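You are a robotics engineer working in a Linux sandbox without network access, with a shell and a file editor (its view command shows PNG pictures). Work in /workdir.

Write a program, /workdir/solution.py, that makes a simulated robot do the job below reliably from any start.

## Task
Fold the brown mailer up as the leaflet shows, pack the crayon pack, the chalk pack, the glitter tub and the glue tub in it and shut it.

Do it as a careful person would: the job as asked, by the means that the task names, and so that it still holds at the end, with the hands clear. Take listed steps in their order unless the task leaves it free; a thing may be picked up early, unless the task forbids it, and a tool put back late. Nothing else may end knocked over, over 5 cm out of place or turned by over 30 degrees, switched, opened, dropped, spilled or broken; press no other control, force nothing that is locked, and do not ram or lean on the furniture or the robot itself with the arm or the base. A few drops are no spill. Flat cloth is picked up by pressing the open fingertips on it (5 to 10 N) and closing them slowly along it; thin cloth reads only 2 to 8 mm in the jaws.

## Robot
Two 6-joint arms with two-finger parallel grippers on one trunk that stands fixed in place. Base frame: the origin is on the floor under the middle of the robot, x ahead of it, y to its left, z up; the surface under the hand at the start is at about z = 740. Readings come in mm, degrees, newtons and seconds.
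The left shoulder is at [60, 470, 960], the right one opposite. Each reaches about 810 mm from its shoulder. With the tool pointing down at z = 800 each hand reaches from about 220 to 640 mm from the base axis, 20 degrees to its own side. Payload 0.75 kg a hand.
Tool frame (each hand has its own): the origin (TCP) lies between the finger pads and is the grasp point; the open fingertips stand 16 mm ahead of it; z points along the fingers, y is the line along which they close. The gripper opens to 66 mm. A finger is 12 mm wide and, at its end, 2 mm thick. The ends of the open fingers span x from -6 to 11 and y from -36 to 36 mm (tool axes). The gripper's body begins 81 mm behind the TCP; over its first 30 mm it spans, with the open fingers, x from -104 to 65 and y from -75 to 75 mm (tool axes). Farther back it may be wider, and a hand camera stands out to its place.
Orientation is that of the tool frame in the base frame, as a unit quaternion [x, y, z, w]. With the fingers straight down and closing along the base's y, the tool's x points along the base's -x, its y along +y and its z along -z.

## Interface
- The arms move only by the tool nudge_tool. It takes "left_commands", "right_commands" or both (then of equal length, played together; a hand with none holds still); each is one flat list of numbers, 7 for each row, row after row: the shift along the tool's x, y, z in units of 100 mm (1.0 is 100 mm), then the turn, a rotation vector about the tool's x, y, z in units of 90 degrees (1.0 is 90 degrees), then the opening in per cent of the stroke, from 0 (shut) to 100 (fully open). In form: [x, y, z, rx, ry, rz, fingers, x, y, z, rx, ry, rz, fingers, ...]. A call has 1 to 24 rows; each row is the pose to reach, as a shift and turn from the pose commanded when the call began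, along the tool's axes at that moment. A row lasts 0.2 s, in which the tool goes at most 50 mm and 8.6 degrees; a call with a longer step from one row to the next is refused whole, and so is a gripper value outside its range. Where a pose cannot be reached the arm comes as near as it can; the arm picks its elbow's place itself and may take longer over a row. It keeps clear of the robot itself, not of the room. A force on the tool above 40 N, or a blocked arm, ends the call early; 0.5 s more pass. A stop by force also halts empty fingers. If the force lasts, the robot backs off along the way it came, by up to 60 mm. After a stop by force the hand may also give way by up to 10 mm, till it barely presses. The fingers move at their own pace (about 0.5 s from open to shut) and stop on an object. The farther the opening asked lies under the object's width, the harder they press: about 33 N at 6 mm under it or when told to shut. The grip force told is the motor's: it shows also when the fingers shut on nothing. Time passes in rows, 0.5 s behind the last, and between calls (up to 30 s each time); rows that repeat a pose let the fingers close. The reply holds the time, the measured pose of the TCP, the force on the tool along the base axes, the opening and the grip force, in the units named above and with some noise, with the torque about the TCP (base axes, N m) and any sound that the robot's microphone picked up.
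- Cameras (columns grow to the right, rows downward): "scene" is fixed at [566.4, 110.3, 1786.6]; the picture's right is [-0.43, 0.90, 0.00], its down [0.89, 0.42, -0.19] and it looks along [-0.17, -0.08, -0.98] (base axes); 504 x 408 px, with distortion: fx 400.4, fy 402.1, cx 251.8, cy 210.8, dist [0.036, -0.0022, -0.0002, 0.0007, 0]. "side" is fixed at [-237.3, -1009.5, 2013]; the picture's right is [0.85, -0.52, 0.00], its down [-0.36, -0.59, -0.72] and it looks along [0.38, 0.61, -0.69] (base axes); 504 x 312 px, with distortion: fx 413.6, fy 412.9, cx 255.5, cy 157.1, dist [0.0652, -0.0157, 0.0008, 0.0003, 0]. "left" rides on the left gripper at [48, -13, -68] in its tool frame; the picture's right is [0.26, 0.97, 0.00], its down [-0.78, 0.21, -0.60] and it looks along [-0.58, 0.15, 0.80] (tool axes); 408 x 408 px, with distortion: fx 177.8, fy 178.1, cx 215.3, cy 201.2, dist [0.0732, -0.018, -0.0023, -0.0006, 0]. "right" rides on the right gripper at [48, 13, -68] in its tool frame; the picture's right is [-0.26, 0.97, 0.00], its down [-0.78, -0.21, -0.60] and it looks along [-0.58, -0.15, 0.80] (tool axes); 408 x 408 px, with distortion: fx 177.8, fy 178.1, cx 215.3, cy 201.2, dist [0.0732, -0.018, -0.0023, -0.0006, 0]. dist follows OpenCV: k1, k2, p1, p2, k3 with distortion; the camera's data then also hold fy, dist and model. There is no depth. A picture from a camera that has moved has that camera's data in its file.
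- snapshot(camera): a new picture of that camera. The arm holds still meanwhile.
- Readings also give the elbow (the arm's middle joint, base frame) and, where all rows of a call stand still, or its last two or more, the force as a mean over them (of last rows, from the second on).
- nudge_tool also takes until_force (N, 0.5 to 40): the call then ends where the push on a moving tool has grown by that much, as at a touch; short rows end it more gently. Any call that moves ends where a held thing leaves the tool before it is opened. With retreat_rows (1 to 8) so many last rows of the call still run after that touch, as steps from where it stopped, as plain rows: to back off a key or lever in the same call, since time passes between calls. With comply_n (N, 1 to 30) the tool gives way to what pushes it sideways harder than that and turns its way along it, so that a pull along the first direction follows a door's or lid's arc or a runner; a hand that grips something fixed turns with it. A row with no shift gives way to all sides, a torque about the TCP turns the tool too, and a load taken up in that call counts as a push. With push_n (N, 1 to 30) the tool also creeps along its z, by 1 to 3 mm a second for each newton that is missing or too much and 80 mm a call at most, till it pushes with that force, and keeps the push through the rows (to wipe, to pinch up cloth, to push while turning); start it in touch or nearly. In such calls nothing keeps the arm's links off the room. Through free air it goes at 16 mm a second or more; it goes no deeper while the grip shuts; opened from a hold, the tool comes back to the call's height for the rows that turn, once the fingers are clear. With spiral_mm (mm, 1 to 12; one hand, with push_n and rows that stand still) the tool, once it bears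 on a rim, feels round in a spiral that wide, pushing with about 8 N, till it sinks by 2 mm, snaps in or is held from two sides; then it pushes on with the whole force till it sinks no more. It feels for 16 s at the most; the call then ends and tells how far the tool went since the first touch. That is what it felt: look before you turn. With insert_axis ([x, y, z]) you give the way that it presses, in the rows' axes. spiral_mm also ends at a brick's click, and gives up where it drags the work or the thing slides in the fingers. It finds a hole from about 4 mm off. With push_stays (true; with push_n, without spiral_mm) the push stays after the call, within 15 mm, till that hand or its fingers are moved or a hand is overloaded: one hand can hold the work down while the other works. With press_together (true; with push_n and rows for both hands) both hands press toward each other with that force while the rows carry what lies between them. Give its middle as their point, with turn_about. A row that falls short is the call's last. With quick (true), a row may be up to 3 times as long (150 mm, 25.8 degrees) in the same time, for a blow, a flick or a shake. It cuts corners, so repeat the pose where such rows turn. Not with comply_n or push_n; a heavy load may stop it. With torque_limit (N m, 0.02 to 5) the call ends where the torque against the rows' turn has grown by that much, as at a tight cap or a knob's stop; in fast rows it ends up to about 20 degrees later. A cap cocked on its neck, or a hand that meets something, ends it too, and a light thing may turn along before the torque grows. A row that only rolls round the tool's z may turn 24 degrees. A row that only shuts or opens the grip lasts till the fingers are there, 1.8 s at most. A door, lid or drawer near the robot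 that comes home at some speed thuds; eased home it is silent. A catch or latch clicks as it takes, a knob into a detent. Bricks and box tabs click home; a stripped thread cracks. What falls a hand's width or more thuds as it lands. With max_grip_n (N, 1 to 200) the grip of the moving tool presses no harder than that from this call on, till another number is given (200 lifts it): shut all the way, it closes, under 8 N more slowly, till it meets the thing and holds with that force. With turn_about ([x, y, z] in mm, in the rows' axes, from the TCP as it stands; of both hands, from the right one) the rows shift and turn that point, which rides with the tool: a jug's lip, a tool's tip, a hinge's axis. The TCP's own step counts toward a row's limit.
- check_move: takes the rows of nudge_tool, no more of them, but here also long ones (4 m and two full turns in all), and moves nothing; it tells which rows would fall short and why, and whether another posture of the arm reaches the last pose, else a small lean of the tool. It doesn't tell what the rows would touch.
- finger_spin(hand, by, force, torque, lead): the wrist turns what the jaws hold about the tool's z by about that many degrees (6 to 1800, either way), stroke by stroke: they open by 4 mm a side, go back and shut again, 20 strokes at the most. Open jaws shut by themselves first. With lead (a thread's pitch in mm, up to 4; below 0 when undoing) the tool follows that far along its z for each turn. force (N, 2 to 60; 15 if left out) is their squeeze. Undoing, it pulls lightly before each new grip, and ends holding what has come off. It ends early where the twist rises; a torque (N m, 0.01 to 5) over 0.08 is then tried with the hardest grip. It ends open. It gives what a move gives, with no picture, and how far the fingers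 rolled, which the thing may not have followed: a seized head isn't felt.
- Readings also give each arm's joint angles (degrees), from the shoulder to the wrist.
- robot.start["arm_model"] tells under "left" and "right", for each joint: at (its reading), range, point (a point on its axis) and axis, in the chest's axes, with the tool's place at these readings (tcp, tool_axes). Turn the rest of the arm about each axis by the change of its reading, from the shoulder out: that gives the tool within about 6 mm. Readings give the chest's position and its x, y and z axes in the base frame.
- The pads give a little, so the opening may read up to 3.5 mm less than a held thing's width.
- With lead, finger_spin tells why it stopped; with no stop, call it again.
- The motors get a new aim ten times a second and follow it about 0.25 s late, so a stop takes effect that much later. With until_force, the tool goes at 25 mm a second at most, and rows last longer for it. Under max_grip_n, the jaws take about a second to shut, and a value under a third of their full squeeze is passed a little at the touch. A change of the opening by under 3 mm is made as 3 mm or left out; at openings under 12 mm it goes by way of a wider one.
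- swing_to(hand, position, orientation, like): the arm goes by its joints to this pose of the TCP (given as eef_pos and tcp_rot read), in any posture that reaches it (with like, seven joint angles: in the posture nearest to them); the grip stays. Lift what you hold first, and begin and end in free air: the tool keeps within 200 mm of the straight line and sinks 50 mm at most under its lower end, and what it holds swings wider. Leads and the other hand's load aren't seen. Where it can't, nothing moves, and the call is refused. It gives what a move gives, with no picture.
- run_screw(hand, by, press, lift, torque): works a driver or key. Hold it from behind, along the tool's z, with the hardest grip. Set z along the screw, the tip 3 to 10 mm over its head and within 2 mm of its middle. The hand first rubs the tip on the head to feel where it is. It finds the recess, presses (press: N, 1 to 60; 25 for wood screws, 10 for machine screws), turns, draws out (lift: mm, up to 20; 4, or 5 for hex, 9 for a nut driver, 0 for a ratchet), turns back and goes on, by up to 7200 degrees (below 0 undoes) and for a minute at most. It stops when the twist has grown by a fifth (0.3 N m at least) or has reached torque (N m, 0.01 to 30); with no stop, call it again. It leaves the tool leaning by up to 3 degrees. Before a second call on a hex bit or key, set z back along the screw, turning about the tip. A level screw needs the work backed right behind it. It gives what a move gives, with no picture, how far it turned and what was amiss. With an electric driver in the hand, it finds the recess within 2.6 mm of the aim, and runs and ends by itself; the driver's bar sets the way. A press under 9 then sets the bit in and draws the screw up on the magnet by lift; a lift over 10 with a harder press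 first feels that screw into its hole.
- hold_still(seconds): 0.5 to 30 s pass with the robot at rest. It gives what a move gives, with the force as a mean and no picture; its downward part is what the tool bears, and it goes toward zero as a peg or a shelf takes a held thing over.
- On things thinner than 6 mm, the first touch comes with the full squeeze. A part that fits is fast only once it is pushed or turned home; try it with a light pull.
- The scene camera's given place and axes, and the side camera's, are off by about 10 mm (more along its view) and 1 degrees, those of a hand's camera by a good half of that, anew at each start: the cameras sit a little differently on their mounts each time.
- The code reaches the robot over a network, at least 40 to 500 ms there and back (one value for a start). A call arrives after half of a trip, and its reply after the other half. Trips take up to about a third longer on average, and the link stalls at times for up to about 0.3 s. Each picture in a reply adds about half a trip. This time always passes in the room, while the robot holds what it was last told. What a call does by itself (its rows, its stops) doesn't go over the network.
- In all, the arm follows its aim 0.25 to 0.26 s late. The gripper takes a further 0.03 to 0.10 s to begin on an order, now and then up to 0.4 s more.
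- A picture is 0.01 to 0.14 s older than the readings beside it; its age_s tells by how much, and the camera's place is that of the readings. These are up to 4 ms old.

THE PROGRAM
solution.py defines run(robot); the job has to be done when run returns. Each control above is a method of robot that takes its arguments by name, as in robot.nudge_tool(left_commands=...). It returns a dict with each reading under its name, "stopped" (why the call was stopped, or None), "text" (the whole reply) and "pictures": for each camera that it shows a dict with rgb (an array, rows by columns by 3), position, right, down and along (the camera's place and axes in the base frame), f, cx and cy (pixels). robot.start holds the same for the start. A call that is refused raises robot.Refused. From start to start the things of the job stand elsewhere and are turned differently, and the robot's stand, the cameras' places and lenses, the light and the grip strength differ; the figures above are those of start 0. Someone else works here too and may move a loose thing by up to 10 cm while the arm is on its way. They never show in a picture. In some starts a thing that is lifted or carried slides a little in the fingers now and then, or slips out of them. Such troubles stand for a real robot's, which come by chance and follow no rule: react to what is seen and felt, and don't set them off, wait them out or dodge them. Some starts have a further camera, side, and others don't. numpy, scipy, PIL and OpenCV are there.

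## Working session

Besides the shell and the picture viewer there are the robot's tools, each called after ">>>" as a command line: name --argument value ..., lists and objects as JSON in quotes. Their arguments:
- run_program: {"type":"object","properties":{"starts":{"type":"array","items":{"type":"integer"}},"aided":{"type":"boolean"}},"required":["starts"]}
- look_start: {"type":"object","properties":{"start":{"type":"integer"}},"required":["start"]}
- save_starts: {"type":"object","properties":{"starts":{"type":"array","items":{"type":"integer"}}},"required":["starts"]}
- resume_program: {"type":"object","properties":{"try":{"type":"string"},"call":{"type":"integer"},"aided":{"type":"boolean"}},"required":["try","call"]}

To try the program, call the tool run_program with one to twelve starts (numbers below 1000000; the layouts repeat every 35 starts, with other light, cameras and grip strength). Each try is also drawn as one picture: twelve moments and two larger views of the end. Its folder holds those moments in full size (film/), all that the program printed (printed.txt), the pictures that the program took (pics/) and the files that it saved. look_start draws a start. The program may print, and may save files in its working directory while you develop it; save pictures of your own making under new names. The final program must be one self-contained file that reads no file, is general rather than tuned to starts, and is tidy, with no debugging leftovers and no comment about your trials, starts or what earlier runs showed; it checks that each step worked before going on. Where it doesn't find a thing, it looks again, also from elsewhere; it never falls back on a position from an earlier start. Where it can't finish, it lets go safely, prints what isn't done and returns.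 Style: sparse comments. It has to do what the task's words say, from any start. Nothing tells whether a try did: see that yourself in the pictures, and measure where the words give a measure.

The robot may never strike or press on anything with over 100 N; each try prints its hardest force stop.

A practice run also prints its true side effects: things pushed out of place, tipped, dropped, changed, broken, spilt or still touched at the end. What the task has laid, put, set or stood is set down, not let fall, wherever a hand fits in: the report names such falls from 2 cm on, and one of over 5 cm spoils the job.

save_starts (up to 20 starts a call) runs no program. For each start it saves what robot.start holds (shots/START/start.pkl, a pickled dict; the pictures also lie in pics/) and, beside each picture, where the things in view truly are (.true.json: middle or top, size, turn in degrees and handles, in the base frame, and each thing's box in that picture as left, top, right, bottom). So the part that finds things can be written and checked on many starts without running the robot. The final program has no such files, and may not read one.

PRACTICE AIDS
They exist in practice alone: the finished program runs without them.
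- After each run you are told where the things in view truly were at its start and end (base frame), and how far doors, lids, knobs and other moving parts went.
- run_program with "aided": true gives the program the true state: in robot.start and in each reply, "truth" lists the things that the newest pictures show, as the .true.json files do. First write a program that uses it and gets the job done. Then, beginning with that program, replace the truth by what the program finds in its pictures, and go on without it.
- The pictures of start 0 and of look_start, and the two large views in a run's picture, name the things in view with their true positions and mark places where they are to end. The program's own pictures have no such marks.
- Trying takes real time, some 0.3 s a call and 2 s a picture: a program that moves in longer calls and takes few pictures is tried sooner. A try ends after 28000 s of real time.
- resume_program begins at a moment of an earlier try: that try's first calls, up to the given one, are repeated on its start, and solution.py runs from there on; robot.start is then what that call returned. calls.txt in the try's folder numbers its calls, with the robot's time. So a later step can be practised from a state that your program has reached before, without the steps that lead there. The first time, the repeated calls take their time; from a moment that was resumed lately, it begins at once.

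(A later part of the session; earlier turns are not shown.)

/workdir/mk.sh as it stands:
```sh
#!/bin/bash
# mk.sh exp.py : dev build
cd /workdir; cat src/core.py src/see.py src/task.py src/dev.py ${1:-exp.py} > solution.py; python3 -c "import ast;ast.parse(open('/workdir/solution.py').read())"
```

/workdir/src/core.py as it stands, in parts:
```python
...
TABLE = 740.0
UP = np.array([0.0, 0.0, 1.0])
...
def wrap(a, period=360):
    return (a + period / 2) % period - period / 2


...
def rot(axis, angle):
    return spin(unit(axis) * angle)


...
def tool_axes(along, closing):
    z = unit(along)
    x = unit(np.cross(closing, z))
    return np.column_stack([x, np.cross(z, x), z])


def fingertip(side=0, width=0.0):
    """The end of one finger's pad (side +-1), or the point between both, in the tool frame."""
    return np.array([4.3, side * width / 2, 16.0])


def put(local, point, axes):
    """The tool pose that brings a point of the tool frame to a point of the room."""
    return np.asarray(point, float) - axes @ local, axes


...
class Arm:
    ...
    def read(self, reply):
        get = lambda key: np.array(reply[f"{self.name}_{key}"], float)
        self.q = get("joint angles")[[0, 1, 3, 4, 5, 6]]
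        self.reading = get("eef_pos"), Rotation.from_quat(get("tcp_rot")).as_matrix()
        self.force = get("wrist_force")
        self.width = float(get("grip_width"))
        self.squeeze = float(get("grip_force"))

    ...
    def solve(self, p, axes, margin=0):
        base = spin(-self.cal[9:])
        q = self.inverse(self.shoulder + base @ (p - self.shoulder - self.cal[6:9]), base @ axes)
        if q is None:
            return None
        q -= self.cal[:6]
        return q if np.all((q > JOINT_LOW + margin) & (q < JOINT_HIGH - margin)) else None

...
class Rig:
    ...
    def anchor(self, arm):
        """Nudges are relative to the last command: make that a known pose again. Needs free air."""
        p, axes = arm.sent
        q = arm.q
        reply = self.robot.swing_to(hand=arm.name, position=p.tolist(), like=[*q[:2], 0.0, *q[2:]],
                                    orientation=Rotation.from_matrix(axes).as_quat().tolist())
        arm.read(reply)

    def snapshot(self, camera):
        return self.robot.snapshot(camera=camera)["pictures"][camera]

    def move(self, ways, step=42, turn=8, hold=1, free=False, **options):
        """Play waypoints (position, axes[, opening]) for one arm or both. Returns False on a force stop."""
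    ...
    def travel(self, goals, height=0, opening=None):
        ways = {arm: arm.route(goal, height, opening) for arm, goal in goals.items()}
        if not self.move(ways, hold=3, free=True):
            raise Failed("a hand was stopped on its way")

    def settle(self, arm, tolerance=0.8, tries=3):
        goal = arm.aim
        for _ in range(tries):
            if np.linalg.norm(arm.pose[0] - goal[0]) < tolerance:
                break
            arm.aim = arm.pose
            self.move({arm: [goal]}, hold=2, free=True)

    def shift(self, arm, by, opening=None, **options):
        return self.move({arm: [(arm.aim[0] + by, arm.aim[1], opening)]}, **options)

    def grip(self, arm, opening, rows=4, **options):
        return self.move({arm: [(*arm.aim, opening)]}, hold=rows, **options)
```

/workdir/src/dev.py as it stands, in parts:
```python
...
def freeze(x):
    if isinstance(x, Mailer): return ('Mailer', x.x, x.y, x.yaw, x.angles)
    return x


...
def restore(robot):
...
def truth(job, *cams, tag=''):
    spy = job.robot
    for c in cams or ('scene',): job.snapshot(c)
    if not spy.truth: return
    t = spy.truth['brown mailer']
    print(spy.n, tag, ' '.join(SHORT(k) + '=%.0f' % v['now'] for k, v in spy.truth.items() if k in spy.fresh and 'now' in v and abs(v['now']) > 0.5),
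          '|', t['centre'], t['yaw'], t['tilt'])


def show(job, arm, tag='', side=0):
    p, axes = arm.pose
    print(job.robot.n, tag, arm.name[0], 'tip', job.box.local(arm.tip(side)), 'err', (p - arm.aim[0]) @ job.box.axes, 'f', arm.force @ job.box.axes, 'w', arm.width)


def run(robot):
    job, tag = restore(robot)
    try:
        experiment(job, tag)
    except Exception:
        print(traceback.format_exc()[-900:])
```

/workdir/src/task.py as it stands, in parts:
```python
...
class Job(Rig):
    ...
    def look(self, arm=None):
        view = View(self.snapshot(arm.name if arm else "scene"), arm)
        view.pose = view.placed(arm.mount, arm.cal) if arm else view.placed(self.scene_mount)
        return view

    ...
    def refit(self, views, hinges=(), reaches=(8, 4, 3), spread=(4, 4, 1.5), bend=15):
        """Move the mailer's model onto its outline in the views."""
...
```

View /workdir/tmp/a.png

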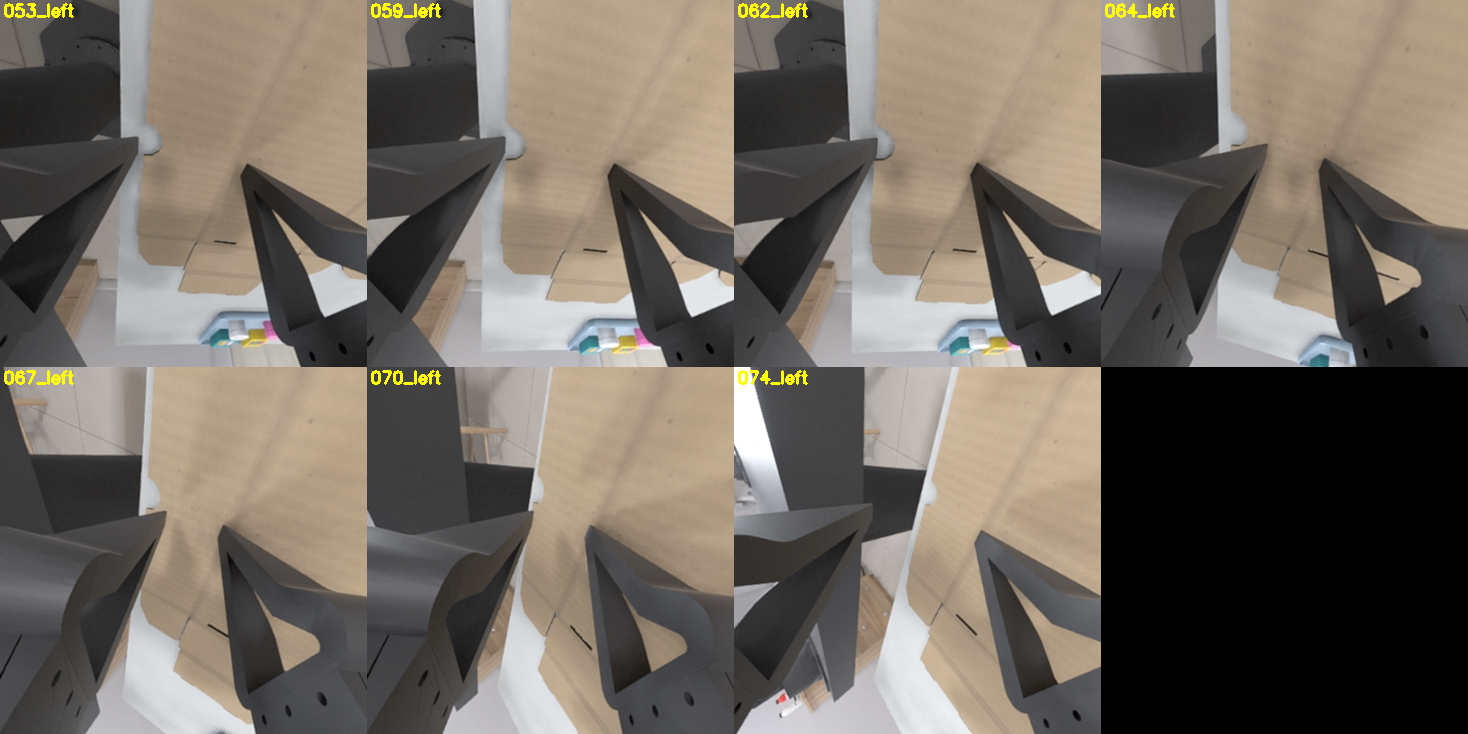

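```bash
cd /workdir; cat > exp.py <<'E'
def pinch(job, A, edge, out, outer_h=1.2, depth=2.5, force=4, gap=2.0, tilts=(10, 25, 45), name=''):
    """edge=(u,v) of the contact, out=(du,dv)"""
    def pose(tilt, d, w, width):
        b = job.box
        o = b.axes @ [*out, 0]
        axes = rot(np.cross(o, UP), tilt) @ tool_axes(-UP, -o * side)
        return put(fingertip(side, width + 2), b(*edge, w) - o * d, axes)
    t0 = -np.degrees((3 - outer_h) / 66)
    d = 67 - gap
    opts = []
    for side in (1, -1):
        qs = [A.solve(*pose(t, d, 3, 66), 3) for t in (0, tilts[-1])]
        if all(q is not None for q in qs): opts.append((abs(qs[0][5]), side))
    side = min(opts)[1]
    print('--', name, opts)
    job.travel({A: pose(t0, d, 14, 66)}, TABLE + 90, 100)
    job.settle(A)
    print(job.refit([job.look(A)], spread=(6, 6, 2))[::2])
    job.move({A: [pose(t0, d, 7, 66)]}, step=3, hold=2, free=True); job.settle(A)
    job.move({A: [pose(t0, d, 3 - depth, 66)]}, step=2, hold=2); show(job, A, 'press', side); show(job, A, 'press', -side)
    job.grip(A, 50, rows=12, max_grip_n=force); show(job, A, 'closed', -side)
    truth(job, A.name)
    w = A.width
    for t in tilts:
        job.move({A: [pose(t, d - (66 - w) / 2, 3 - depth - 1, w)]}, step=4, turn=2, hold=1); show(job, A, 'tilt%d' % t, -side)
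        truth(job, A.name)
        if A.width < w - 15: break
    job.grip(A, 100, max_grip_n=200)
    job.shift(A, UP * 30, hold=2)
    truth(job, A.name)

def experiment(job, tag):
    L, R = job.arms
    pinch(job, L, (0, -113), (0, -1), name='notch')
    pinch(job, L, (-232.3, 0), (-1, 0), name='left inner')
    pinch(job, L, (-155.5, 87), (-1, 0), name='left back ear', force=6, depth=4)
E
./mk.sh
```

```text
(no output)
```

>>> resume_program --try "020_start27" --call 35 --aided true

```text
start 27: the program ran to its end; ended at 181 s after 54 calls; force stops 0; side effects: none; picture: runs/022_start27/film.png
truly, at the start (base frame, mm): brown mailer middle [369.0, 146.0, 741.0], turned -89.0 degrees; crayon pack middle [561.0, -310.0, 753.0], turned -171.0 degrees; brown mailer inside top [373.0, 146.0, 743.0], turned -89.0 degrees; chalk pack middle [481.0, -317.0, 753.0], turned -176.0 degrees; glitter tub middle [551.0, -210.0, 756.0], turned -174.0 degrees; glue tub middle [472.0, -218.0, 756.0], turned -174.0 degrees; brown mailer right outer wall middle [371.0, 11.0, 741.0], turned to 0.0 degrees (shut 90.0, open 0.0); brown mailer right wall top middle [372.0, -23.0, 741.0], turned to 0.0 degrees (shut 90.0, open 0.0); brown mailer right front ear middle [280.0, 17.0, 741.0], turned to -0.0 degrees (shut 90.0, open 0.0); brown mailer right inner wall middle [373.0, -58.0, 741.0], turned to 0.0 degrees (shut 90.0, open 0.0); brown mailer right back ear middle [463.0, 21.0, 741.0], turned to 0.0 degrees (shut 90.0, open 0.0); brown mailer front wall middle [276.0, 145.0, 741.0], turned to 0.0 degrees (shut 90.0, open 0.0); brown mailer back wall middle [462.0, 148.0, 741.0], turned to -0.0 degrees (shut 90.0, open 0.0); brown mailer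 right lid wing middle [556.0, 34.0, 741.0], turned to 0.0 degrees (shut 90.0, open 0.0); brown mailer lid middle [553.0, 150.0, 741.0], turned to -0.0 degrees (shut 90.0, open 0.0); brown mailer left outer wall middle [366.0, 281.0, 741.0], turned to 0.0 degrees (shut 90.0, open 0.0)
truly, at the end (base frame, mm): brown mailer middle [383.0, 133.0, 741.0], turned -89.0 degrees; crayon pack middle [561.0, -310.0, 753.0], turned -171.0 degrees; brown mailer inside top [387.0, 133.0, 743.0], turned -89.0 degrees; chalk pack middle [481.0, -317.0, 753.0], turned -176.0 degrees; glitter tub middle [551.0, -210.0, 756.0], turned -174.0 degrees; glue tub middle [472.0, -218.0, 756.0], turned -174.0 degrees; brown mailer left back ear middle [474.0, 261.0, 742.0], turned to 0.0 degrees (shut 90.0, open 0.0); brown mailer left outer wall middle [382.0, 268.0, 742.0], turned to 0.1 degrees (shut 90.0, open 0.0); brown mailer left wall top middle [381.0, 303.0, 742.0], turned to -1.3 degrees (shut 90.0, open 0.0); brown mailer left lid wing middle [567.0, 250.0, 742.0], turned to 0.1 degrees (shut 90.0, open 0.0); brown mailer left inner wall middle [381.0, 337.0, 743.0], turned to 4.1 degrees (shut 90.0, open 0.0); brown mailer back wall middle [476.0, 134.0, 741.0], turned to -0.0 degrees (shut 90.0, open 0.0); brown mailer lid middle [568.0, 135.0, 742.0], turned to 0.0 degrees (shut 90.0, open 0.0); brown mailer left front ear middle [290.0, 259.0, 742.0], turned to 0.0 degrees (shut 90.0, open 0.0); brown mailer front wall middle [290.0, 132.0, 742.0], turned to 0.0 degrees (shut 90.0, open 0.0); brown mailer tuck flap middle [655.0, 136.0, 742.0], turned to 0.0 degrees (shut 90.0, open 0.0)
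truly, parts that move: brown mailer right outer wall turns from 90 (shut) to 0 (open) degrees: 0 at the start, 0 to 0.1 on the way, 0.1 at the end; brown mailer right wall top turns from 90 (shut) to 0 (open) degrees: 0 at the start, 0 to 0 on the way, -0 at the end; brown mailer right front ear turns from 90 (shut) to 0 (open) degrees: -0 at the start, -0 to -0 on the way, 0 at the end; brown mailer right inner wall turns from 90 (shut) to 0 (open) degrees: 0 at the start, 0 to 0 on the way, -0 at the end; brown mailer right back ear turns from 90 (shut) to 0 (open) degrees: 0 at the start, 0 to 0 on the way, 0 at the end; brown mailer front wall turns from 90 (shut) to 0 (open) degrees: 0 at the start, 0 to 12.4 on the way, 0 at the end; brown mailer back wall turns from 90 (shut) to 0 (open) degrees: -0 at the start, -0 to -0 on the way, -0 at the end; brown mailer right lid wing turns from 90 (shut) to 0 (open) degrees: 0 at the start, 0 to 0 on the way, 0 at the end
resumed survey gap 0.6
-- notch [(np.float64(34.504208021970285), 1), (np.float64(144.782262243966), -1)]
(array([ 0.8, -1.7, -0. ]), np.int64(61))
44 press l tip [  0.4 -47.7   2. ] err [0.7 1.3 1.3] f [-1.2  0.2  7.9] w 65.9
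44 press l tip [   1.  -113.6   -0.2] err [0.7 1.3 1.3] f [-1.2  0.2  7.9] w 65.9
45 closed l tip [   2.2 -110.6    0.3] err [ 2.2 -0.5  1.7] f [-3.7 -3.4  9.6] w 56.3
46   | [373.0, 144.0, 742.0] -88.0 0
47 tilt10 l tip [   2.7 -109.2   12. ] err [ 2.7 -0.   2.6] f [-8.2 -8.   7.1] w 56.2
48  fw=12 | [374.0, 144.0, 741.0] -88.0 0
49 tilt25 l tip [ -0.4 -94.   18. ] err [-0.4  0.8 -1. ] f [-7.7 -8.4  3.2] w 34.2
50   | [372.0, 144.0, 742.0] -88.0 0
53   | [380.0, 143.0, 742.0] -88.0 0
-- left inner [(np.float64(157.34238906703405), 1), (np.float64(22.106614848878756), -1)]
(array([ 8.1, -1.1,  0.7]), np.int64(12))
62 press l tip [-167.7    0.6    1.6] err [0.6 0.7 1.1] f [-2.5 -6.7  8.2] w 65.9
62 press l tip [-233.6    0.8   -0.2] err [0.6 0.7 1.1] f [-2.5 -6.7  8.2] w 65.9
63 closed l tip [-230.1    3.2   -0.3] err [0.2 3.1 1.1] f [-2.7 -4.2  5.9] w 58.3
64   | [381.0, 141.0, 742.0] -89.0 0
65 tilt10 l tip [-229.3    3.2   12.3] err [0.1 3.1 2.7] f [-5.9 -7.4  9.1] w 58.1
66  liw=10 lwt=2 | [381.0, 141.0, 742.0] -89.0 0
67 tilt25 l tip [-224.4    3.4   27.6] err [0.4 3.4 3.4] f [-5.4 -6.8 11.6] w 58.0
68  liw=20 lwt=6 | [381.0, 141.0, 742.0] -89.0 0
STOP 69 stopped in row 5 (left hand): the held thing left the tool; the commanded pose is now the measured one
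69 tilt45 l tip [-209.5    0.8   24.4] err [0. 0. 0.] f [0.7 0.6 0.6] w 34.0
70  liw=4 lwt=-1 | [380.0, 144.0, 742.0] -89.0 0
73  liw=4 lwt=-1 | [382.0, 139.0, 742.0] -89.0 0
-- left back ear [(np.float64(152.07432855949995), 1), (np.float64(27.426183746546105), -1)]
(array([ 1.9, -2.3, -1.2]), np.int64(2))
82 press l tip [-90.9  86.8   1.7] err [0.6 0.  2.6] f [-3.9 -6.7  8.7] w 65.9
82 press l tip [-156.8   87.3   -0.3] err [0.6 0.  2.6] f [-3.9 -6.7  8.7] w 65.9
83 closed l tip [-154.6   88.2   -0.3] err [1.  1.  2.5] f [-3.6 -6.   8.9] w 62.3
84  liw=4 lwt=-1 | [382.0, 139.0, 742.0] -89.0 0
85 tilt10 l tip [-141.9   87.9    8.9] err [2.  0.8 1.9] f [-5.7 -8.4  4.1] w 40.5
86  liw=4 lwt=-1 | [382.0, 141.0, 741.0] -89.0 0
89  liw=4 lwt=-1 | [383.0, 133.0, 741.0] -89.0 0
```

```bash
cd /workdir
python3 - <<'E'
s=open('exp.py').read()
s=s.replace("spread=(6, 6, 2))","spread=(6, 6, 2), reaches=(18, 10, 5, 3))")
s=s.replace("""    job.grip(A, 100, max_grip_n=200)
    job.shift(A, UP * 30, hold=2)
""","""    job.move({A: [(*pose(t, d - (66 - w) / 2, 5, w), A.opening), (*pose(t, d - (66 - w) / 2, 6, 66), 100)]}, step=3, hold=3, max_grip_n=200)
    job.shift(A, UP * 30, 100, hold=2)
""")
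s=s[:s.index('def experiment')]+'''def experiment(job, tag):
    L, R = job.arms
    pinch(job, L, (0, -113), (0, -1), name='notch', force=10, depth=6, tilts=(15, 30, 45))
    pinch(job, L, (-232.3, 0), (-1, 0), name='left inner', force=7, depth=4, tilts=(15, 30, 45))
    pinch(job, L, (-155.5, 87), (-1, 0), name='left back ear', force=6, depth=4, tilts=(15, 30, 45))
'''
open('exp.py','w').write(s)
E
./mk.sh
```

```text
(no output)
```

>>> resume_program --try "020_start27" --call 35 --aided true

```text
start 27: the program ran to its end; ended at 186 s after 57 calls; force stops 0; side effects: none; picture: runs/023_start27/film.png
truly, at the start (base frame, mm): brown mailer middle [369.0, 146.0, 741.0], turned -89.0 degrees; crayon pack middle [561.0, -310.0, 753.0], turned -171.0 degrees; brown mailer inside top [373.0, 146.0, 743.0], turned -89.0 degrees; chalk pack middle [481.0, -317.0, 753.0], turned -176.0 degrees; glitter tub middle [551.0, -210.0, 756.0], turned -174.0 degrees; glue tub middle [472.0, -218.0, 756.0], turned -174.0 degrees; brown mailer right outer wall middle [371.0, 11.0, 741.0], turned to 0.0 degrees (shut 90.0, open 0.0); brown mailer right wall top middle [372.0, -23.0, 741.0], turned to 0.0 degrees (shut 90.0, open 0.0); brown mailer right front ear middle [280.0, 17.0, 741.0], turned to -0.0 degrees (shut 90.0, open 0.0); brown mailer right inner wall middle [373.0, -58.0, 741.0], turned to 0.0 degrees (shut 90.0, open 0.0); brown mailer right back ear middle [463.0, 21.0, 741.0], turned to 0.0 degrees (shut 90.0, open 0.0); brown mailer front wall middle [276.0, 145.0, 741.0], turned to 0.0 degrees (shut 90.0, open 0.0); brown mailer back wall middle [462.0, 148.0, 741.0], turned to -0.0 degrees (shut 90.0, open 0.0); brown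 mailer right lid wing middle [556.0, 34.0, 741.0], turned to 0.0 degrees (shut 90.0, open 0.0); brown mailer lid middle [553.0, 150.0, 741.0], turned to -0.0 degrees (shut 90.0, open 0.0); brown mailer left outer wall middle [366.0, 281.0, 741.0], turned to 0.0 degrees (shut 90.0, open 0.0)
truly, at the end (base frame, mm): brown mailer middle [384.0, 139.0, 742.0], turned -90.0 degrees; crayon pack middle [561.0, -310.0, 753.0], turned -171.0 degrees; brown mailer inside top [388.0, 139.0, 743.0], turned -90.0 degrees; chalk pack middle [481.0, -317.0, 753.0], turned -176.0 degrees; glitter tub middle [551.0, -210.0, 756.0], turned -174.0 degrees; glue tub middle [472.0, -218.0, 756.0], turned -174.0 degrees; brown mailer left back ear middle [476.0, 265.0, 742.0], turned to -0.0 degrees (shut 90.0, open 0.0); brown mailer left outer wall middle [385.0, 274.0, 742.0], turned to -0.0 degrees (shut 90.0, open 0.0); brown mailer left lid wing middle [570.0, 253.0, 742.0], turned to 0.0 degrees (shut 90.0, open 0.0); brown mailer left wall top middle [385.0, 308.0, 742.0], turned to 1.1 degrees (shut 90.0, open 0.0); brown mailer left inner wall middle [385.0, 341.0, 752.0], turned to 18.9 degrees (shut 90.0, open 0.0); brown mailer back wall middle [477.0, 138.0, 742.0], turned to -0.0 degrees (shut 90.0, open 0.0); brown mailer lid middle [568.0, 138.0, 741.0], turned to 0.0 degrees (shut 90.0, open 0.0); brown mailer left front ear middle [293.0, 266.0, 742.0], turned to 0.0 degrees (shut 90.0, open 0.0); brown mailer tuck flap middle [656.0, 137.0, 742.0], turned to 0.0 degrees (shut 90.0, open 0.0); brown mailer front wall middle [291.0, 139.0, 742.0], turned to 0.0 degrees (shut 90.0, open 0.0)
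truly, parts that move: brown mailer right outer wall turns from 90 (shut) to 0 (open) degrees: 0 at the start, 0 to 0 on the way, -0 at the end; brown mailer right wall top turns from 90 (shut) to 0 (open) degrees: 0 at the start, 0 to 0 on the way, -0 at the end; brown mailer right front ear turns from 90 (shut) to 0 (open) degrees: -0 at the start, -0 to -0 on the way, 0 at the end; brown mailer right inner wall turns from 90 (shut) to 0 (open) degrees: 0 at the start, 0 to 0 on the way, -0 at the end; brown mailer right back ear turns from 90 (shut) to 0 (open) degrees: 0 at the start, 0 to 0 on the way, 0 at the end; brown mailer front wall turns from 90 (shut) to 0 (open) degrees: 0 at the start, 0 to 0 on the way, 0 at the end; brown mailer back wall turns from 90 (shut) to 0 (open) degrees: -0 at the start, -0 to -0 on the way, -0 at the end; brown mailer right lid wing turns from 90 (shut) to 0 (open) degrees: 0 at the start, 0 to 0 on the way, 0 at the end
resumed survey gap 0.6
-- notch [(np.float64(34.504208021970285), 1), (np.float64(144.782262243966), -1)]
(array([ 0.8, -2.1,  0. ]), np.int64(56))
43 press l tip [  1.1 -48.2   4.4] err [0.7 0.8 7.4] f [-11.5  -7.1  21.4] w 66.1
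43 press l tip [   0.4 -114.2    2.5] err [0.7 0.8 7.4] f [-11.5  -7.1  21.4] w 66.1
44 closed l tip [   9.4 -103.6    2.3] err [ 9.3 -5.3  6.8] f [-6.7 -7.1 17.4] w 32.8
45   | [378.0, 141.0, 742.0] -89.0 0
46 tilt15 l tip [   9.4 -102.6   10.8] err [ 9.5 -5.3  6.1] f [-4.6 -8.  12.5] w 33.1
47   | [379.0, 141.0, 742.0] -89.0 0
48 tilt30 l tip [  9.5 -98.7  19.4] err [ 9.7 -4.9  6.6] f [-1.3 -6.  12.8] w 32.8
49   | [379.0, 141.0, 742.0] -89.0 0
50 tilt45 l tip [  9.3 -92.9  26.6] err [ 9.5 -4.4  6.8] f [-5.3 -9.2 14.1] w 32.8
51   | [379.0, 141.0, 742.0] -89.0 0
54   | [383.0, 149.0, 742.0] -89.0 0
-- left inner [(np.float64(157.2264329607439), 1), (np.float64(22.219794428017078), -1)]
(array([12.6,  5.1, -0.5]), np.int64(0))
64 press l tip [-168.2    1.6    1.4] err [0.4 1.4 2.4] f [-1.9 -4.9 13.3] w 65.3
64 press l tip [-233.5    1.4   -0.4] err [0.4 1.4 2.4] f [-1.9 -4.9 13.3] w 65.3
65 closed l tip [-232.1    1.7   -0.8] err [0.9 1.6 2.2] f [-1.2 -5.1 13.6] w 63.7
66   | [384.0, 149.0, 742.0] -89.0 0
67 tilt15 l tip [-229.3    2.7   17.8] err [0.5 2.8 3.5] f [-6.  -9.9 14. ] w 61.4
68  liw=13 lwt=4 | [384.0, 148.0, 742.0] -89.0 0
69 tilt30 l tip [-222.2    2.5   33.2] err [1.  2.5 3.7] f [-4.7 -7.9 14.3] w 60.8
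70  liw=25 lwt=7 | [384.0, 148.0, 742.0] -90.0 0
71 tilt45 l tip [-212.4    2.8   45. ] err [-0.1  2.8  3.4] f [-6.2 -6.1  9.9] w 58.1
72  liw=40 lwt=7 | [384.0, 148.0, 741.0] -89.0 0
75  liw=19 lwt=1 | [385.0, 141.0, 742.0] -90.0 0
-- left back ear [(np.float64(154.1275060333123), 1), (np.float64(25.412122426828528), -1)]
(array([ 0.1, -6.1, -0.9]), np.int64(14))
85 press l tip [-91.4  88.8   2.3] err [0.3 1.5 3.3] f [0.4 2.2 4.1] w 65.5
85 press l tip [-156.9   88.6    0.3] err [0.3 1.5 3.3] f [0.4 2.2 4.1] w 65.5
86 closed l tip [-152.8   89.1   -0.3] err [-1.6  2.   2.6] f [-0.2  2.   6.7] w 53.8
87  liw=19 lwt=1 | [384.0, 140.0, 742.0] -90.0 0
88 tilt15 l tip [-139.8   88.3   10.8] err [-0.6  1.2  1.4] f [ -6.6 -10.9   3.8] w 32.4
89  liw=19 lwt=1 | [384.0, 139.0, 742.0] -90.0 0
92  liw=19 lwt=1 | [384.0, 139.0, 742.0] -90.0 0
```

```bash
cd /workdir
cat > lay2.py <<'E'
import json,glob,pickle,numpy as np,cv2
exec(open('src/core.py').read()+open('src/see.py').read())
def things(s):
    T={}
    for f in glob.glob(f'shots/{s}/pics/*.true.json'):
        for t in json.load(open(f))['things']: T[t['name']]=t
    return T
def tray(s):
    T=things(s)
    if 'goods tray' in T: t=T['goods tray']; return np.array(t['centre'][:2]),t['yaw'],t['size'][:2]
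    it=[T[k] for k in T if 'pack' in k or 'tub' in k]
    return np.mean([t['centre'][:2] for t in it],0),T['crayon pack']['yaw'],[180,220]
if __name__=='__main__':
  def pts(*rects): return np.array([(u,v) for u0,u1,v0,v1 in rects for u in np.linspace(u0,u1,8) for v in np.linspace(v0,v1,8)])
  shapes={'flat':pts((-235,235,-63,63),(-156,156,-124,124),(-145,145,124,235),(-87,87,235,299)),'flap':pts((-105,235,-63,63)),'box':pts((-105,105,-63,63))}
  for s in range(35):
    c,yaw,size=tray(s); A=rot(UP,yaw)[:2,:2]; out=''
    for k,P in shapes.items():
        best=(9999,)
        for a in range(-135,-44,5):
            Q=P@rot(UP,a)[:2,:2].T; B=shapes['box']@rot(UP,a)[:2,:2].T
            for x in range(250,450,10):
                if x+B[:,0].min()<215 or x+Q[:,0].max()>610: continue
                for y in range(-100,400,10):
                    d=np.hypot(x-60,y+470)
                    if d>=best[0]: break
                    l=np.abs((Q+[x,y]-c)@A)-np.array(size)/2
                    if l.max(1).min()>15: best=(round(d),x,y,a); break
        out+=f' {k} {best}'
    print(s,c.round(),round(wrap(yaw,180)),size,out)
E
python3 lay2.py
```

```text
0 [ 429. -238.] -19 [180, 220]  flat (592, 280, 80, -90) flap (494, 320, -50, -115) box (474, 280, -50, -90)
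1 [ 426. -200.] 70 [180.0, 220.0]  flat (646, 300, 130, -100) flap (559, 330, 20, -125) box (564, 300, 40, -85)
2 [ 370. -247.] -77 [180.0, 220.0]  flat (602, 280, 90, -90) flap (564, 340, 20, -135) box (483, 280, -40, -90)
3 [ 462. -196.] -55 [180.0, 220.0]  flat (615, 290, 100, -85) flap (499, 330, -50, -125) box (483, 280, -40, -90)
4 [ 367. -170.] -42 [180.0, 220.0]  flat (693, 300, 180, -100) flap (591, 340, 50, -135) box (583, 280, 70, -90)
5 [ 477. -202.] -90 [180, 220]  flat (574, 280, 60, -90) flap (430, 280, -100, -90) box (430, 280, -100, -90)
6 [ 434. -271.] 41 [180.0, 220.0]  flat (569, 290, 50, -95) flap (472, 340, -90, -135) box (457, 280, -70, -90)
7 [ 434. -203.] 11 [180.0, 220.0]  flat (656, 300, 140, -80) flap (559, 330, 20, -125) box (532, 290, 10, -85)
8 [ 411. -242.] 77 [180.0, 220.0]  flat (637, 300, 120, -85) flap (542, 330, 0, -125) box (514, 290, -10, -85)
9 [ 435. -331.] -81 [180.0, 220.0]  flat (519, 280, 0, -90) flap (460, 320, -90, -115) box (430, 280, -100, -90)
10 [ 382. -233.] -36 [180.0, 220.0]  flat (628, 300, 110, -100) flap (533, 330, -10, -125) box (519, 280, 0, -90)
11 [ 405. -188.] -16 [180.0, 220.0]  flat (665, 300, 150, -100) flap (573, 340, 30, -135) box (582, 300, 60, -80)
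12 [ 385. -211.] -44 [180.0, 220.0]  flat (643, 290, 130, -95) flap (539, 340, -10, -135) box (528, 280, 10, -90)
13 [ 406. -166.] -88 [180.0, 220.0]  flat (686, 280, 180, -90) flap (617, 340, 80, -135) box (565, 280, 50, -90)
14 [411. -75.] 78 [180.0, 220.0]  flat (791, 280, 290, -90) flap (689, 340, 160, -135) box (667, 280, 160, -90)
15 [ 350. -180.] -72 [180.0, 220.0]  flat (677, 280, 170, -90) flap (635, 340, 100, -135) box (555, 280, 40, -90)
16 [ 489. -286.] 20 [180.0, 220.0]  flat (528, 280, 10, -90) flap (430, 280, -100, -90) box (430, 280, -100, -90)
17 [427. -57.] -17 [180.0, 220.0]  flat (765, 290, 260, -95) flap (672, 320, 150, -115) box (648, 280, 140, -90)
18 [ 380. -266.] -12 [180.0, 220.0]  flat (624, 290, 110, -85) flap (539, 340, -10, -135) box (510, 280, -10, -90)
19 [ 349. -185.] -56 [180.0, 220.0]  flat (680, 290, 170, -95) flap (608, 340, 70, -135) box (565, 280, 50, -90)
20 [ 489. -236.] -8 [180.0, 220.0]  flat (569, 290, 50, -85) flap (430, 280, -100, -90) box (430, 280, -100, -90)
21 [ 350. -223.] 1 [180.0, 220.0]  flat (648, 280, 140, -90) flap (605, 370, 50, -45) box (528, 280, 10, -90)
22 [ 371. -305.] -36 [180.0, 220.0]  flat (573, 300, 50, -100) flap (488, 340, -70, -135) box (474, 280, -50, -90)
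23 [ 415. -139.] 4 [180.0, 220.0]  flat (724, 280, 220, -90) flap (622, 330, 90, -125) box (602, 280, 90, -90)
24 [ 330. -198.] -20 [180.0, 220.0]  flat (696, 280, 190, -90) flap (602, 380, 40, -45) box (574, 280, 60, -90)
25 [ 526. -297.] 63 [180.0, 220.0]  flat (505, 290, -20, -85) flap (430, 280, -100, -90) box (430, 280, -100, -90)
26 [348. -91.] 12 [180.0, 220.0]  flat (778, 300, 270, -80) flap (707, 380, 160, -45) box (652, 290, 140, -85)
27 [ 516. -264.] 9 [180, 220]  flat (519, 300, -10, -80) flap (430, 280, -100, -90) box (430, 280, -100, -90)
28 [ 390. -309.] -28 [180.0, 220.0]  flat (555, 300, 30, -100) flap (474, 330, -80, -125) box (465, 280, -60, -90)
29 [ 382. -301.] 83 [180, 220]  flat (574, 280, 60, -90) flap (513, 340, -40, -135) box (457, 280, -70, -90)
30 [ 387. -246.] -74 [180.0, 220.0]  flat (602, 280, 90, -90) flap (556, 340, 10, -135) box (483, 280, -40, -90)
31 [ 380. -170.] -41 [180, 220]  flat (684, 300, 170, -100) flap (582, 340, 40, -135) box (574, 280, 60, -90)
32 [ 504. -142.] -89 [180.0, 220.0]  flat (624, 290, 110, -85) flap (430, 280, -100, -90) box (430, 280, -100, -90)
33 [457. -48.] 7 [180.0, 220.0]  flat (743, 280, 240, -90) flap (430, 280, -100, -90) box (430, 280, -100, -90)
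34 [ 357. -297.] -40 [180.0, 220.0]  flat (591, 300, 70, -100) flap (496, 340, -60, -135) box (483, 280, -40, -90)
```

```bash
cd /workdir
python3 - <<'E'
s=open('src/dev.py').read()
s=s.replace('''def run(robot):
    job, tag = restore(robot)
    try:
        experiment(job, tag)
    except Exception:
        print(traceback.format_exc()[-900:])''','''LOG = []
_look = Job.look
def logged_look(job, arm=None):
    view = _look(job, arm)
    spy = job.robot
    LOG.append(dict(n=spy.n, cam=arm.name if arm else 'scene', picture=view.picture, pose=view.pose, box=freeze(job.box),
                    truth={k: spy.truth[k] for k in spy.fresh}, arms=[(a.pose, a.width) for a in job.arms]))
    return view
Job.look = logged_look


def run(robot):
    job, tag = restore(robot)
    try:
        experiment(job, tag)
    except Exception:
        print(traceback.format_exc()[-900:])
    pickle.dump(LOG, open('log.pkl', 'wb'))''')
s=s.replace("for c in cams or ('scene',): job.snapshot(c)","for c in cams or ('scene',): job.look(getattr(job, c, None))")
open('src/dev.py','w').write(s)
E
cat > exp.py <<'E'
def ratchet(job, A, crease, out, reach, force, depth, name, inside=6, gap=2.5):
    """crease=(u,v) on the crease line, out=(du,dv), reach= crease to edge"""
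    def pose(tilt, d, w, width):
        b = job.box
        o = b.axes @ [*out, 0]
        axes = rot(np.cross(o, UP), tilt) @ tool_axes(-UP, -o * side)
        return (*put(fingertip(side, width + 2), b(*crease, w) - o * d, axes), min(100, width / 0.66))
    t0 = -1.8
    d = 67 - gap - reach
    opts = []
    for side in (1, -1):
        qs = [A.solve(*pose(t, d, 3, 66)[:2], 3) for t in (0, 45)]
        if all(q is not None for q in qs): opts.append((abs(qs[0][5]), side))
    side = min(opts)[1]
    print('--', name)
    job.travel({A: pose(t0, d, 45, 66)[:2]}, TABLE + 110, 100)
    print(job.refit([job.look(A)], spread=(6, 6, 2), reaches=(18, 10, 5, 3))[::2])
    job.move({A: [pose(t0, d, 8, 66)]}, step=8, hold=2, free=True); job.settle(A)
    job.look(A)
    job.move({A: [pose(t0, d, 3 - depth, 66)]}, step=2, hold=2); show(job, A, 'press', side); show(job, A, 'press', -side)
    job.grip(A, 50, rows=8, max_grip_n=force); show(job, A, 'closed', -side)
    w = A.width
    d1 = d - (66 - w) / 2
    ok = job.move({A: [(*pose(t, d1, 3 - depth - 1, w)[:2], 50) for t in (15, 30, 40, 50)]}, step=4, turn=4, hold=3); show(job, A, 'tilt', -side)
    truth(job, A.name)
    job.move({A: [pose(40, d1, 3 - depth, w), pose(20, d1, 3, 66), pose(0, d1, 8, 66)]}, step=4, turn=6, hold=2, max_grip_n=200)
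    truth(job, A.name, tag='set')
    job.move({A: [pose(t0, 3, 8, 66), pose(t0, 3, 3 - depth, 66)]}, step=3, hold=2); show(job, A, 'press', side)
    job.move({A: [pose(t0, 3, 3 - depth, x) for x in np.arange(62, 5, -6)]}, step=4, hold=3, max_grip_n=12); show(job, A, 'close', side)
    truth(job, A.name, tag='closed')
    w = A.width
    job.move({A: [(*pose(t, 3, 3 - depth, w)[:2], max(0, w - 10) / 0.66) for t in (10, 20, 30)]}, step=4, turn=4, hold=3); show(job, A, 'tilt', side)
    truth(job, A.name, tag='tilted')
    job.move({A: [pose(20, 3, 3, max(w, 20)), pose(0, 3, 8, max(w + 8, 30))]}, step=4, turn=6, hold=2, max_grip_n=200)
    job.shift(A, UP * 70, hold=2)
    truth(job, A.name, tag='set')

def experiment(job, tag):
    L, R = job.arms
    ratchet(job, L, (-100, 87), (-1, 0), 55.5, 6, 5, 'left back ear')
    ratchet(job, L, (0, -61.5), (0, -1), 51.5, 10, 7, 'front', gap=5)
E
./mk.sh
```

```text
(no output)
```

>>> resume_program --try "020_start27" --call 35 --aided true

```text
start 27: the program ran to its end; ended at 168 s after 42 calls; force stops 0; side effects: none; picture: runs/024_start27/film.png
truly, at the start (base frame, mm): brown mailer middle [369.0, 146.0, 741.0], turned -89.0 degrees; crayon pack middle [561.0, -310.0, 753.0], turned -171.0 degrees; brown mailer inside top [373.0, 146.0, 743.0], turned -89.0 degrees; chalk pack middle [481.0, -317.0, 753.0], turned -176.0 degrees; glitter tub middle [551.0, -210.0, 756.0], turned -174.0 degrees; glue tub middle [472.0, -218.0, 756.0], turned -174.0 degrees; brown mailer right outer wall middle [371.0, 11.0, 741.0], turned to 0.0 degrees (shut 90.0, open 0.0); brown mailer right wall top middle [372.0, -23.0, 741.0], turned to 0.0 degrees (shut 90.0, open 0.0); brown mailer right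 front ear middle [280.0, 17.0, 741.0], turned to -0.0 degrees (shut 90.0, open 0.0); brown mailer right inner wall middle [373.0, -58.0, 741.0], turned to 0.0 degrees (shut 90.0, open 0.0); brown mailer right back ear middle [463.0, 21.0, 741.0], turned to 0.0 degrees (shut 90.0, open 0.0); brown mailer front wall middle [276.0, 145.0, 741.0], turned to 0.0 degrees (shut 90.0, open 0.0); brown mailer back wall middle [462.0, 148.0, 741.0], turned to -0.0 degrees (shut 90.0, open 0.0); brown mailer right lid wing middle [556.0, 34.0, 741.0], turned to 0.0 degrees (shut 90.0, open 0.0); brown mailer lid middle [553.0, 150.0, 741.0], turned to -0.0 degrees (shut 90.0, open 0.0); brown mailer left outer wall middle [366.0, 281.0, 741.0], turned to 0.0 degrees (shut 90.0, open 0.0)
truly, at the end (base frame, mm): brown mailer middle [385.0, 115.0, 742.0], turned -92.0 degrees; crayon pack middle [561.0, -310.0, 753.0], turned -171.0 degrees; brown mailer inside top [389.0, 115.0, 743.0], turned -92.0 degrees; chalk pack middle [481.0, -317.0, 753.0], turned -176.0 degrees; glitter tub middle [551.0, -210.0, 756.0], turned -174.0 degrees; glue tub middle [472.0, -218.0, 756.0], turned -174.0 degrees; brown mailer front wall middle [293.0, 119.0, 748.0], turned to 11.3 degrees (shut 90.0, open 0.0); brown mailer left front ear middle [299.0, 246.0, 747.0], turned to 0.0 degrees (shut 90.0, open 0.0); brown mailer right front ear middle [288.0, -9.0, 747.0], turned to 0.0 degrees (shut 90.0, open 0.0); brown mailer left outer wall middle [390.0, 250.0, 742.0], turned to 0.4 degrees (shut 90.0, open 0.0); brown mailer right outer wall middle [379.0, -20.0, 742.0], turned to 0.4 degrees (shut 90.0, open 0.0); brown mailer back wall middle [478.0, 111.0, 742.0], turned to -0.3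 degrees (shut 90.0, open 0.0); brown mailer left wall top middle [392.0, 284.0, 742.0], turned to -0.0 degrees (shut 90.0, open 0.0); brown mailer right wall top middle [378.0, -55.0, 742.0], turned to -0.0 degrees (shut 90.0, open 0.0); brown mailer left inner wall middle [393.0, 319.0, 742.0], turned to -0.0 degrees (shut 90.0, open 0.0); brown mailer right inner wall middle [376.0, -89.0, 742.0], turned to -0.0 degrees (shut 90.0, open 0.0)
truly, parts that move: brown mailer right outer wall turns from 90 (shut) to 0 (open) degrees: 0 at the start, 0 to 0.4 on the way, 0.4 at the end; brown mailer right wall top turns from 90 (shut) to 0 (open) degrees: 0 at the start, 0 to 0 on the way, -0 at the end; brown mailer right front ear turns from 90 (shut) to 0 (open) degrees: -0 at the start, -0 to -0 on the way, 0 at the end; brown mailer right inner wall turns from 90 (shut) to 0 (open) degrees: 0 at the start, 0 to 0 on the way, -0 at the end; brown mailer right back ear turns from 90 (shut) to 0 (open) degrees: 0 at the start, 0 to 0.1 on the way, 0.1 at the end; brown mailer front wall turns from 90 (shut) to 0 (open) degrees: 0 at the start, 0 to 37.5 on the way, 11.3 at the end; brown mailer back wall turns from 90 (shut) to 0 (open) degrees: -0 at the start, -0.3 to -0 on the way, -0.3 at the end; brown mailer right lid wing turns from 90 (shut) to 0 (open) degrees: 0 at the start, 0 to 0 on the way, 0 at the end
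resumed survey gap 0.6
-- left back ear
(array([-1.7,  2. , -0.3]), np.int64(44))
43 press l tip [-92.8  88.    1.5] err [-0.7  0.9  3.6] f [-2.9 -4.8 10.5] w 65.9
43 press l tip [-158.7   88.    -0.5] err [-0.7  0.9  3.6] f [-2.9 -4.8 10.5] w 65.9
44 closed l tip [-155.1   88.5   -0.6] err [0.6 1.3 3.5] f [-1.2 -3.7  9.9] w 61.4
45 tilt l tip [-124.    86.9   33.4] err [ 0.2 -0.1 -0.4] f [-11.8 -11.    5.4] w 32.8
46  lbe=4 | [369.0, 147.0, 742.0] -89.0 0
48 set lbe=4 | [370.0, 144.0, 742.0] -89.0 0
49 press l tip [-97.5  87.3   1.8] err [0.5 0.3 3.7] f [-1.  -3.3 10.3] w 65.9
50 close l tip [-88.1  91.7   2. ] err [-4.9  4.4  3.6] f [-3.3 -2.1  6.1] w 37.4
51 closed lbe=2 | [372.0, 118.0, 742.0] -90.0 0
52 tilt l tip [-99.7  87.3   2.7] err [2.3 0.1 1.7] f [-6.6 -9.5  4.8] w 27.5
53 tilted  | [370.0, 124.0, 742.0] -89.0 0
56 set lbe=3 | [370.0, 121.0, 742.0] -89.0 0
-- front
(array([  3.9, -27.4,   0.1]), np.int64(1))
64 press l tip [ -0.  -50.5   2.3] err [0.2 1.8 6.1] f [-9.4 -6.1 16.4] w 65.2
64 press l tip [   0.4 -115.7   -0.3] err [0.2 1.8 6.1] f [-9.4 -6.1 16.4] w 65.2
65 closed l tip [   0.5 -114.3   -0.5] err [0.2 2.3 5.9] f [-6.5 -4.4 16.1] w 63.5
66 tilt l tip [ -1.1 -83.8  31.7] err [-1.1 -0.  -0.8] f [-7.  -8.   4.2] w 32.6
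67  fw=11 lbe=3 | [371.0, 120.0, 742.0] -89.0 0
69 set fw=11 | [376.0, 118.0, 742.0] -89.0 0
70 press l tip [ -0.4 -59.    2.8] err [-0.   0.8  6.5] f [-7.7 -4.1 16.2] w 65.3
71 close l tip [  8.8 -45.1   3.3] err [ 8.2 -4.1  6.7] f [-3.5 -6.2 13.4] w 44.5
72 closed fw=9 | [395.0, 106.0, 742.0] -93.0 0
73 tilt l tip [  5.2 -49.1   8.8] err [ 4.6 10.6 11.5] f [-2.2 -1.3 13.5] w 41.9
74 tilted fw=38 lbe=4 | [390.0, 109.0, 741.0] -93.0 0
77 set fw=11 | [385.0, 115.0, 742.0] -92.0 0
```

```bash
cd /workdir; cat > exp.py <<'E'
def ratchet(job, A, crease, out, reach, force, depth, name, inside=6, gap=2.5):
    def pose(tilt, d, w, width):
        b = job.box
        o = b.axes @ [*out, 0]
        axes = rot(np.cross(o, UP), tilt) @ tool_axes(-UP, -o * side)
        return (*put(fingertip(side, width + 2), b(*crease, w) - o * d, axes), min(100, width / 0.66))
    t0 = -1.8
    d = 67 - gap - reach
    opts = []
    for side in (1, -1):
        qs = [A.solve(*pose(t, d, 3, 66)[:2], 3) for t in (0, 45)]
        if all(q is not None for q in qs): opts.append((abs(qs[0][5]), side))
    side = min(opts)[1]
    print('--', name)
    job.travel({A: pose(t0, d, 45, 66)[:2]}, TABLE + 110, 100)
    print(job.refit([job.look(A)], spread=(6, 6, 2), reaches=(18, 10, 5, 3))[::2])
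    job.move({A: [pose(t0, d, 8, 66)]}, step=8, hold=2, free=True); job.settle(A); show(job, A, 'free', side)
    job.move({A: [pose(t0, d, 3 - depth, 66)]}, step=2, hold=2); show(job, A, 'press', side)
    job.grip(A, 70, rows=6, max_grip_n=force); show(job, A, 'closed', side); job.look(A)
    w = A.width
    d1 = d - (66 - w) / 2
    for t in (10, 20, 30, 40, 50):
        ok = job.move({A: [(*pose(t, d1, 3 - depth, w)[:2], 70)]}, step=4, turn=4, hold=0); show(job, A, 'tilt', side)
        truth(job, A.name)
    job.move({A: [pose(40, d1, 3, w), pose(20, d1, 6, 66), pose(0, d1, 8, 66)]}, step=4, turn=6, hold=2, max_grip_n=200)
    truth(job, A.name, tag='set')

def experiment(job, tag):
    L, R = job.arms
    ratchet(job, L, (-100, 87), (-1, 0), 55.5, 6, 9, 'left back ear')
    ratchet(job, L, (0, -61.5), (0, -1), 51.5, 12, 10, 'front', gap=5)
E
./mk.sh
```

```text
(no output)
```

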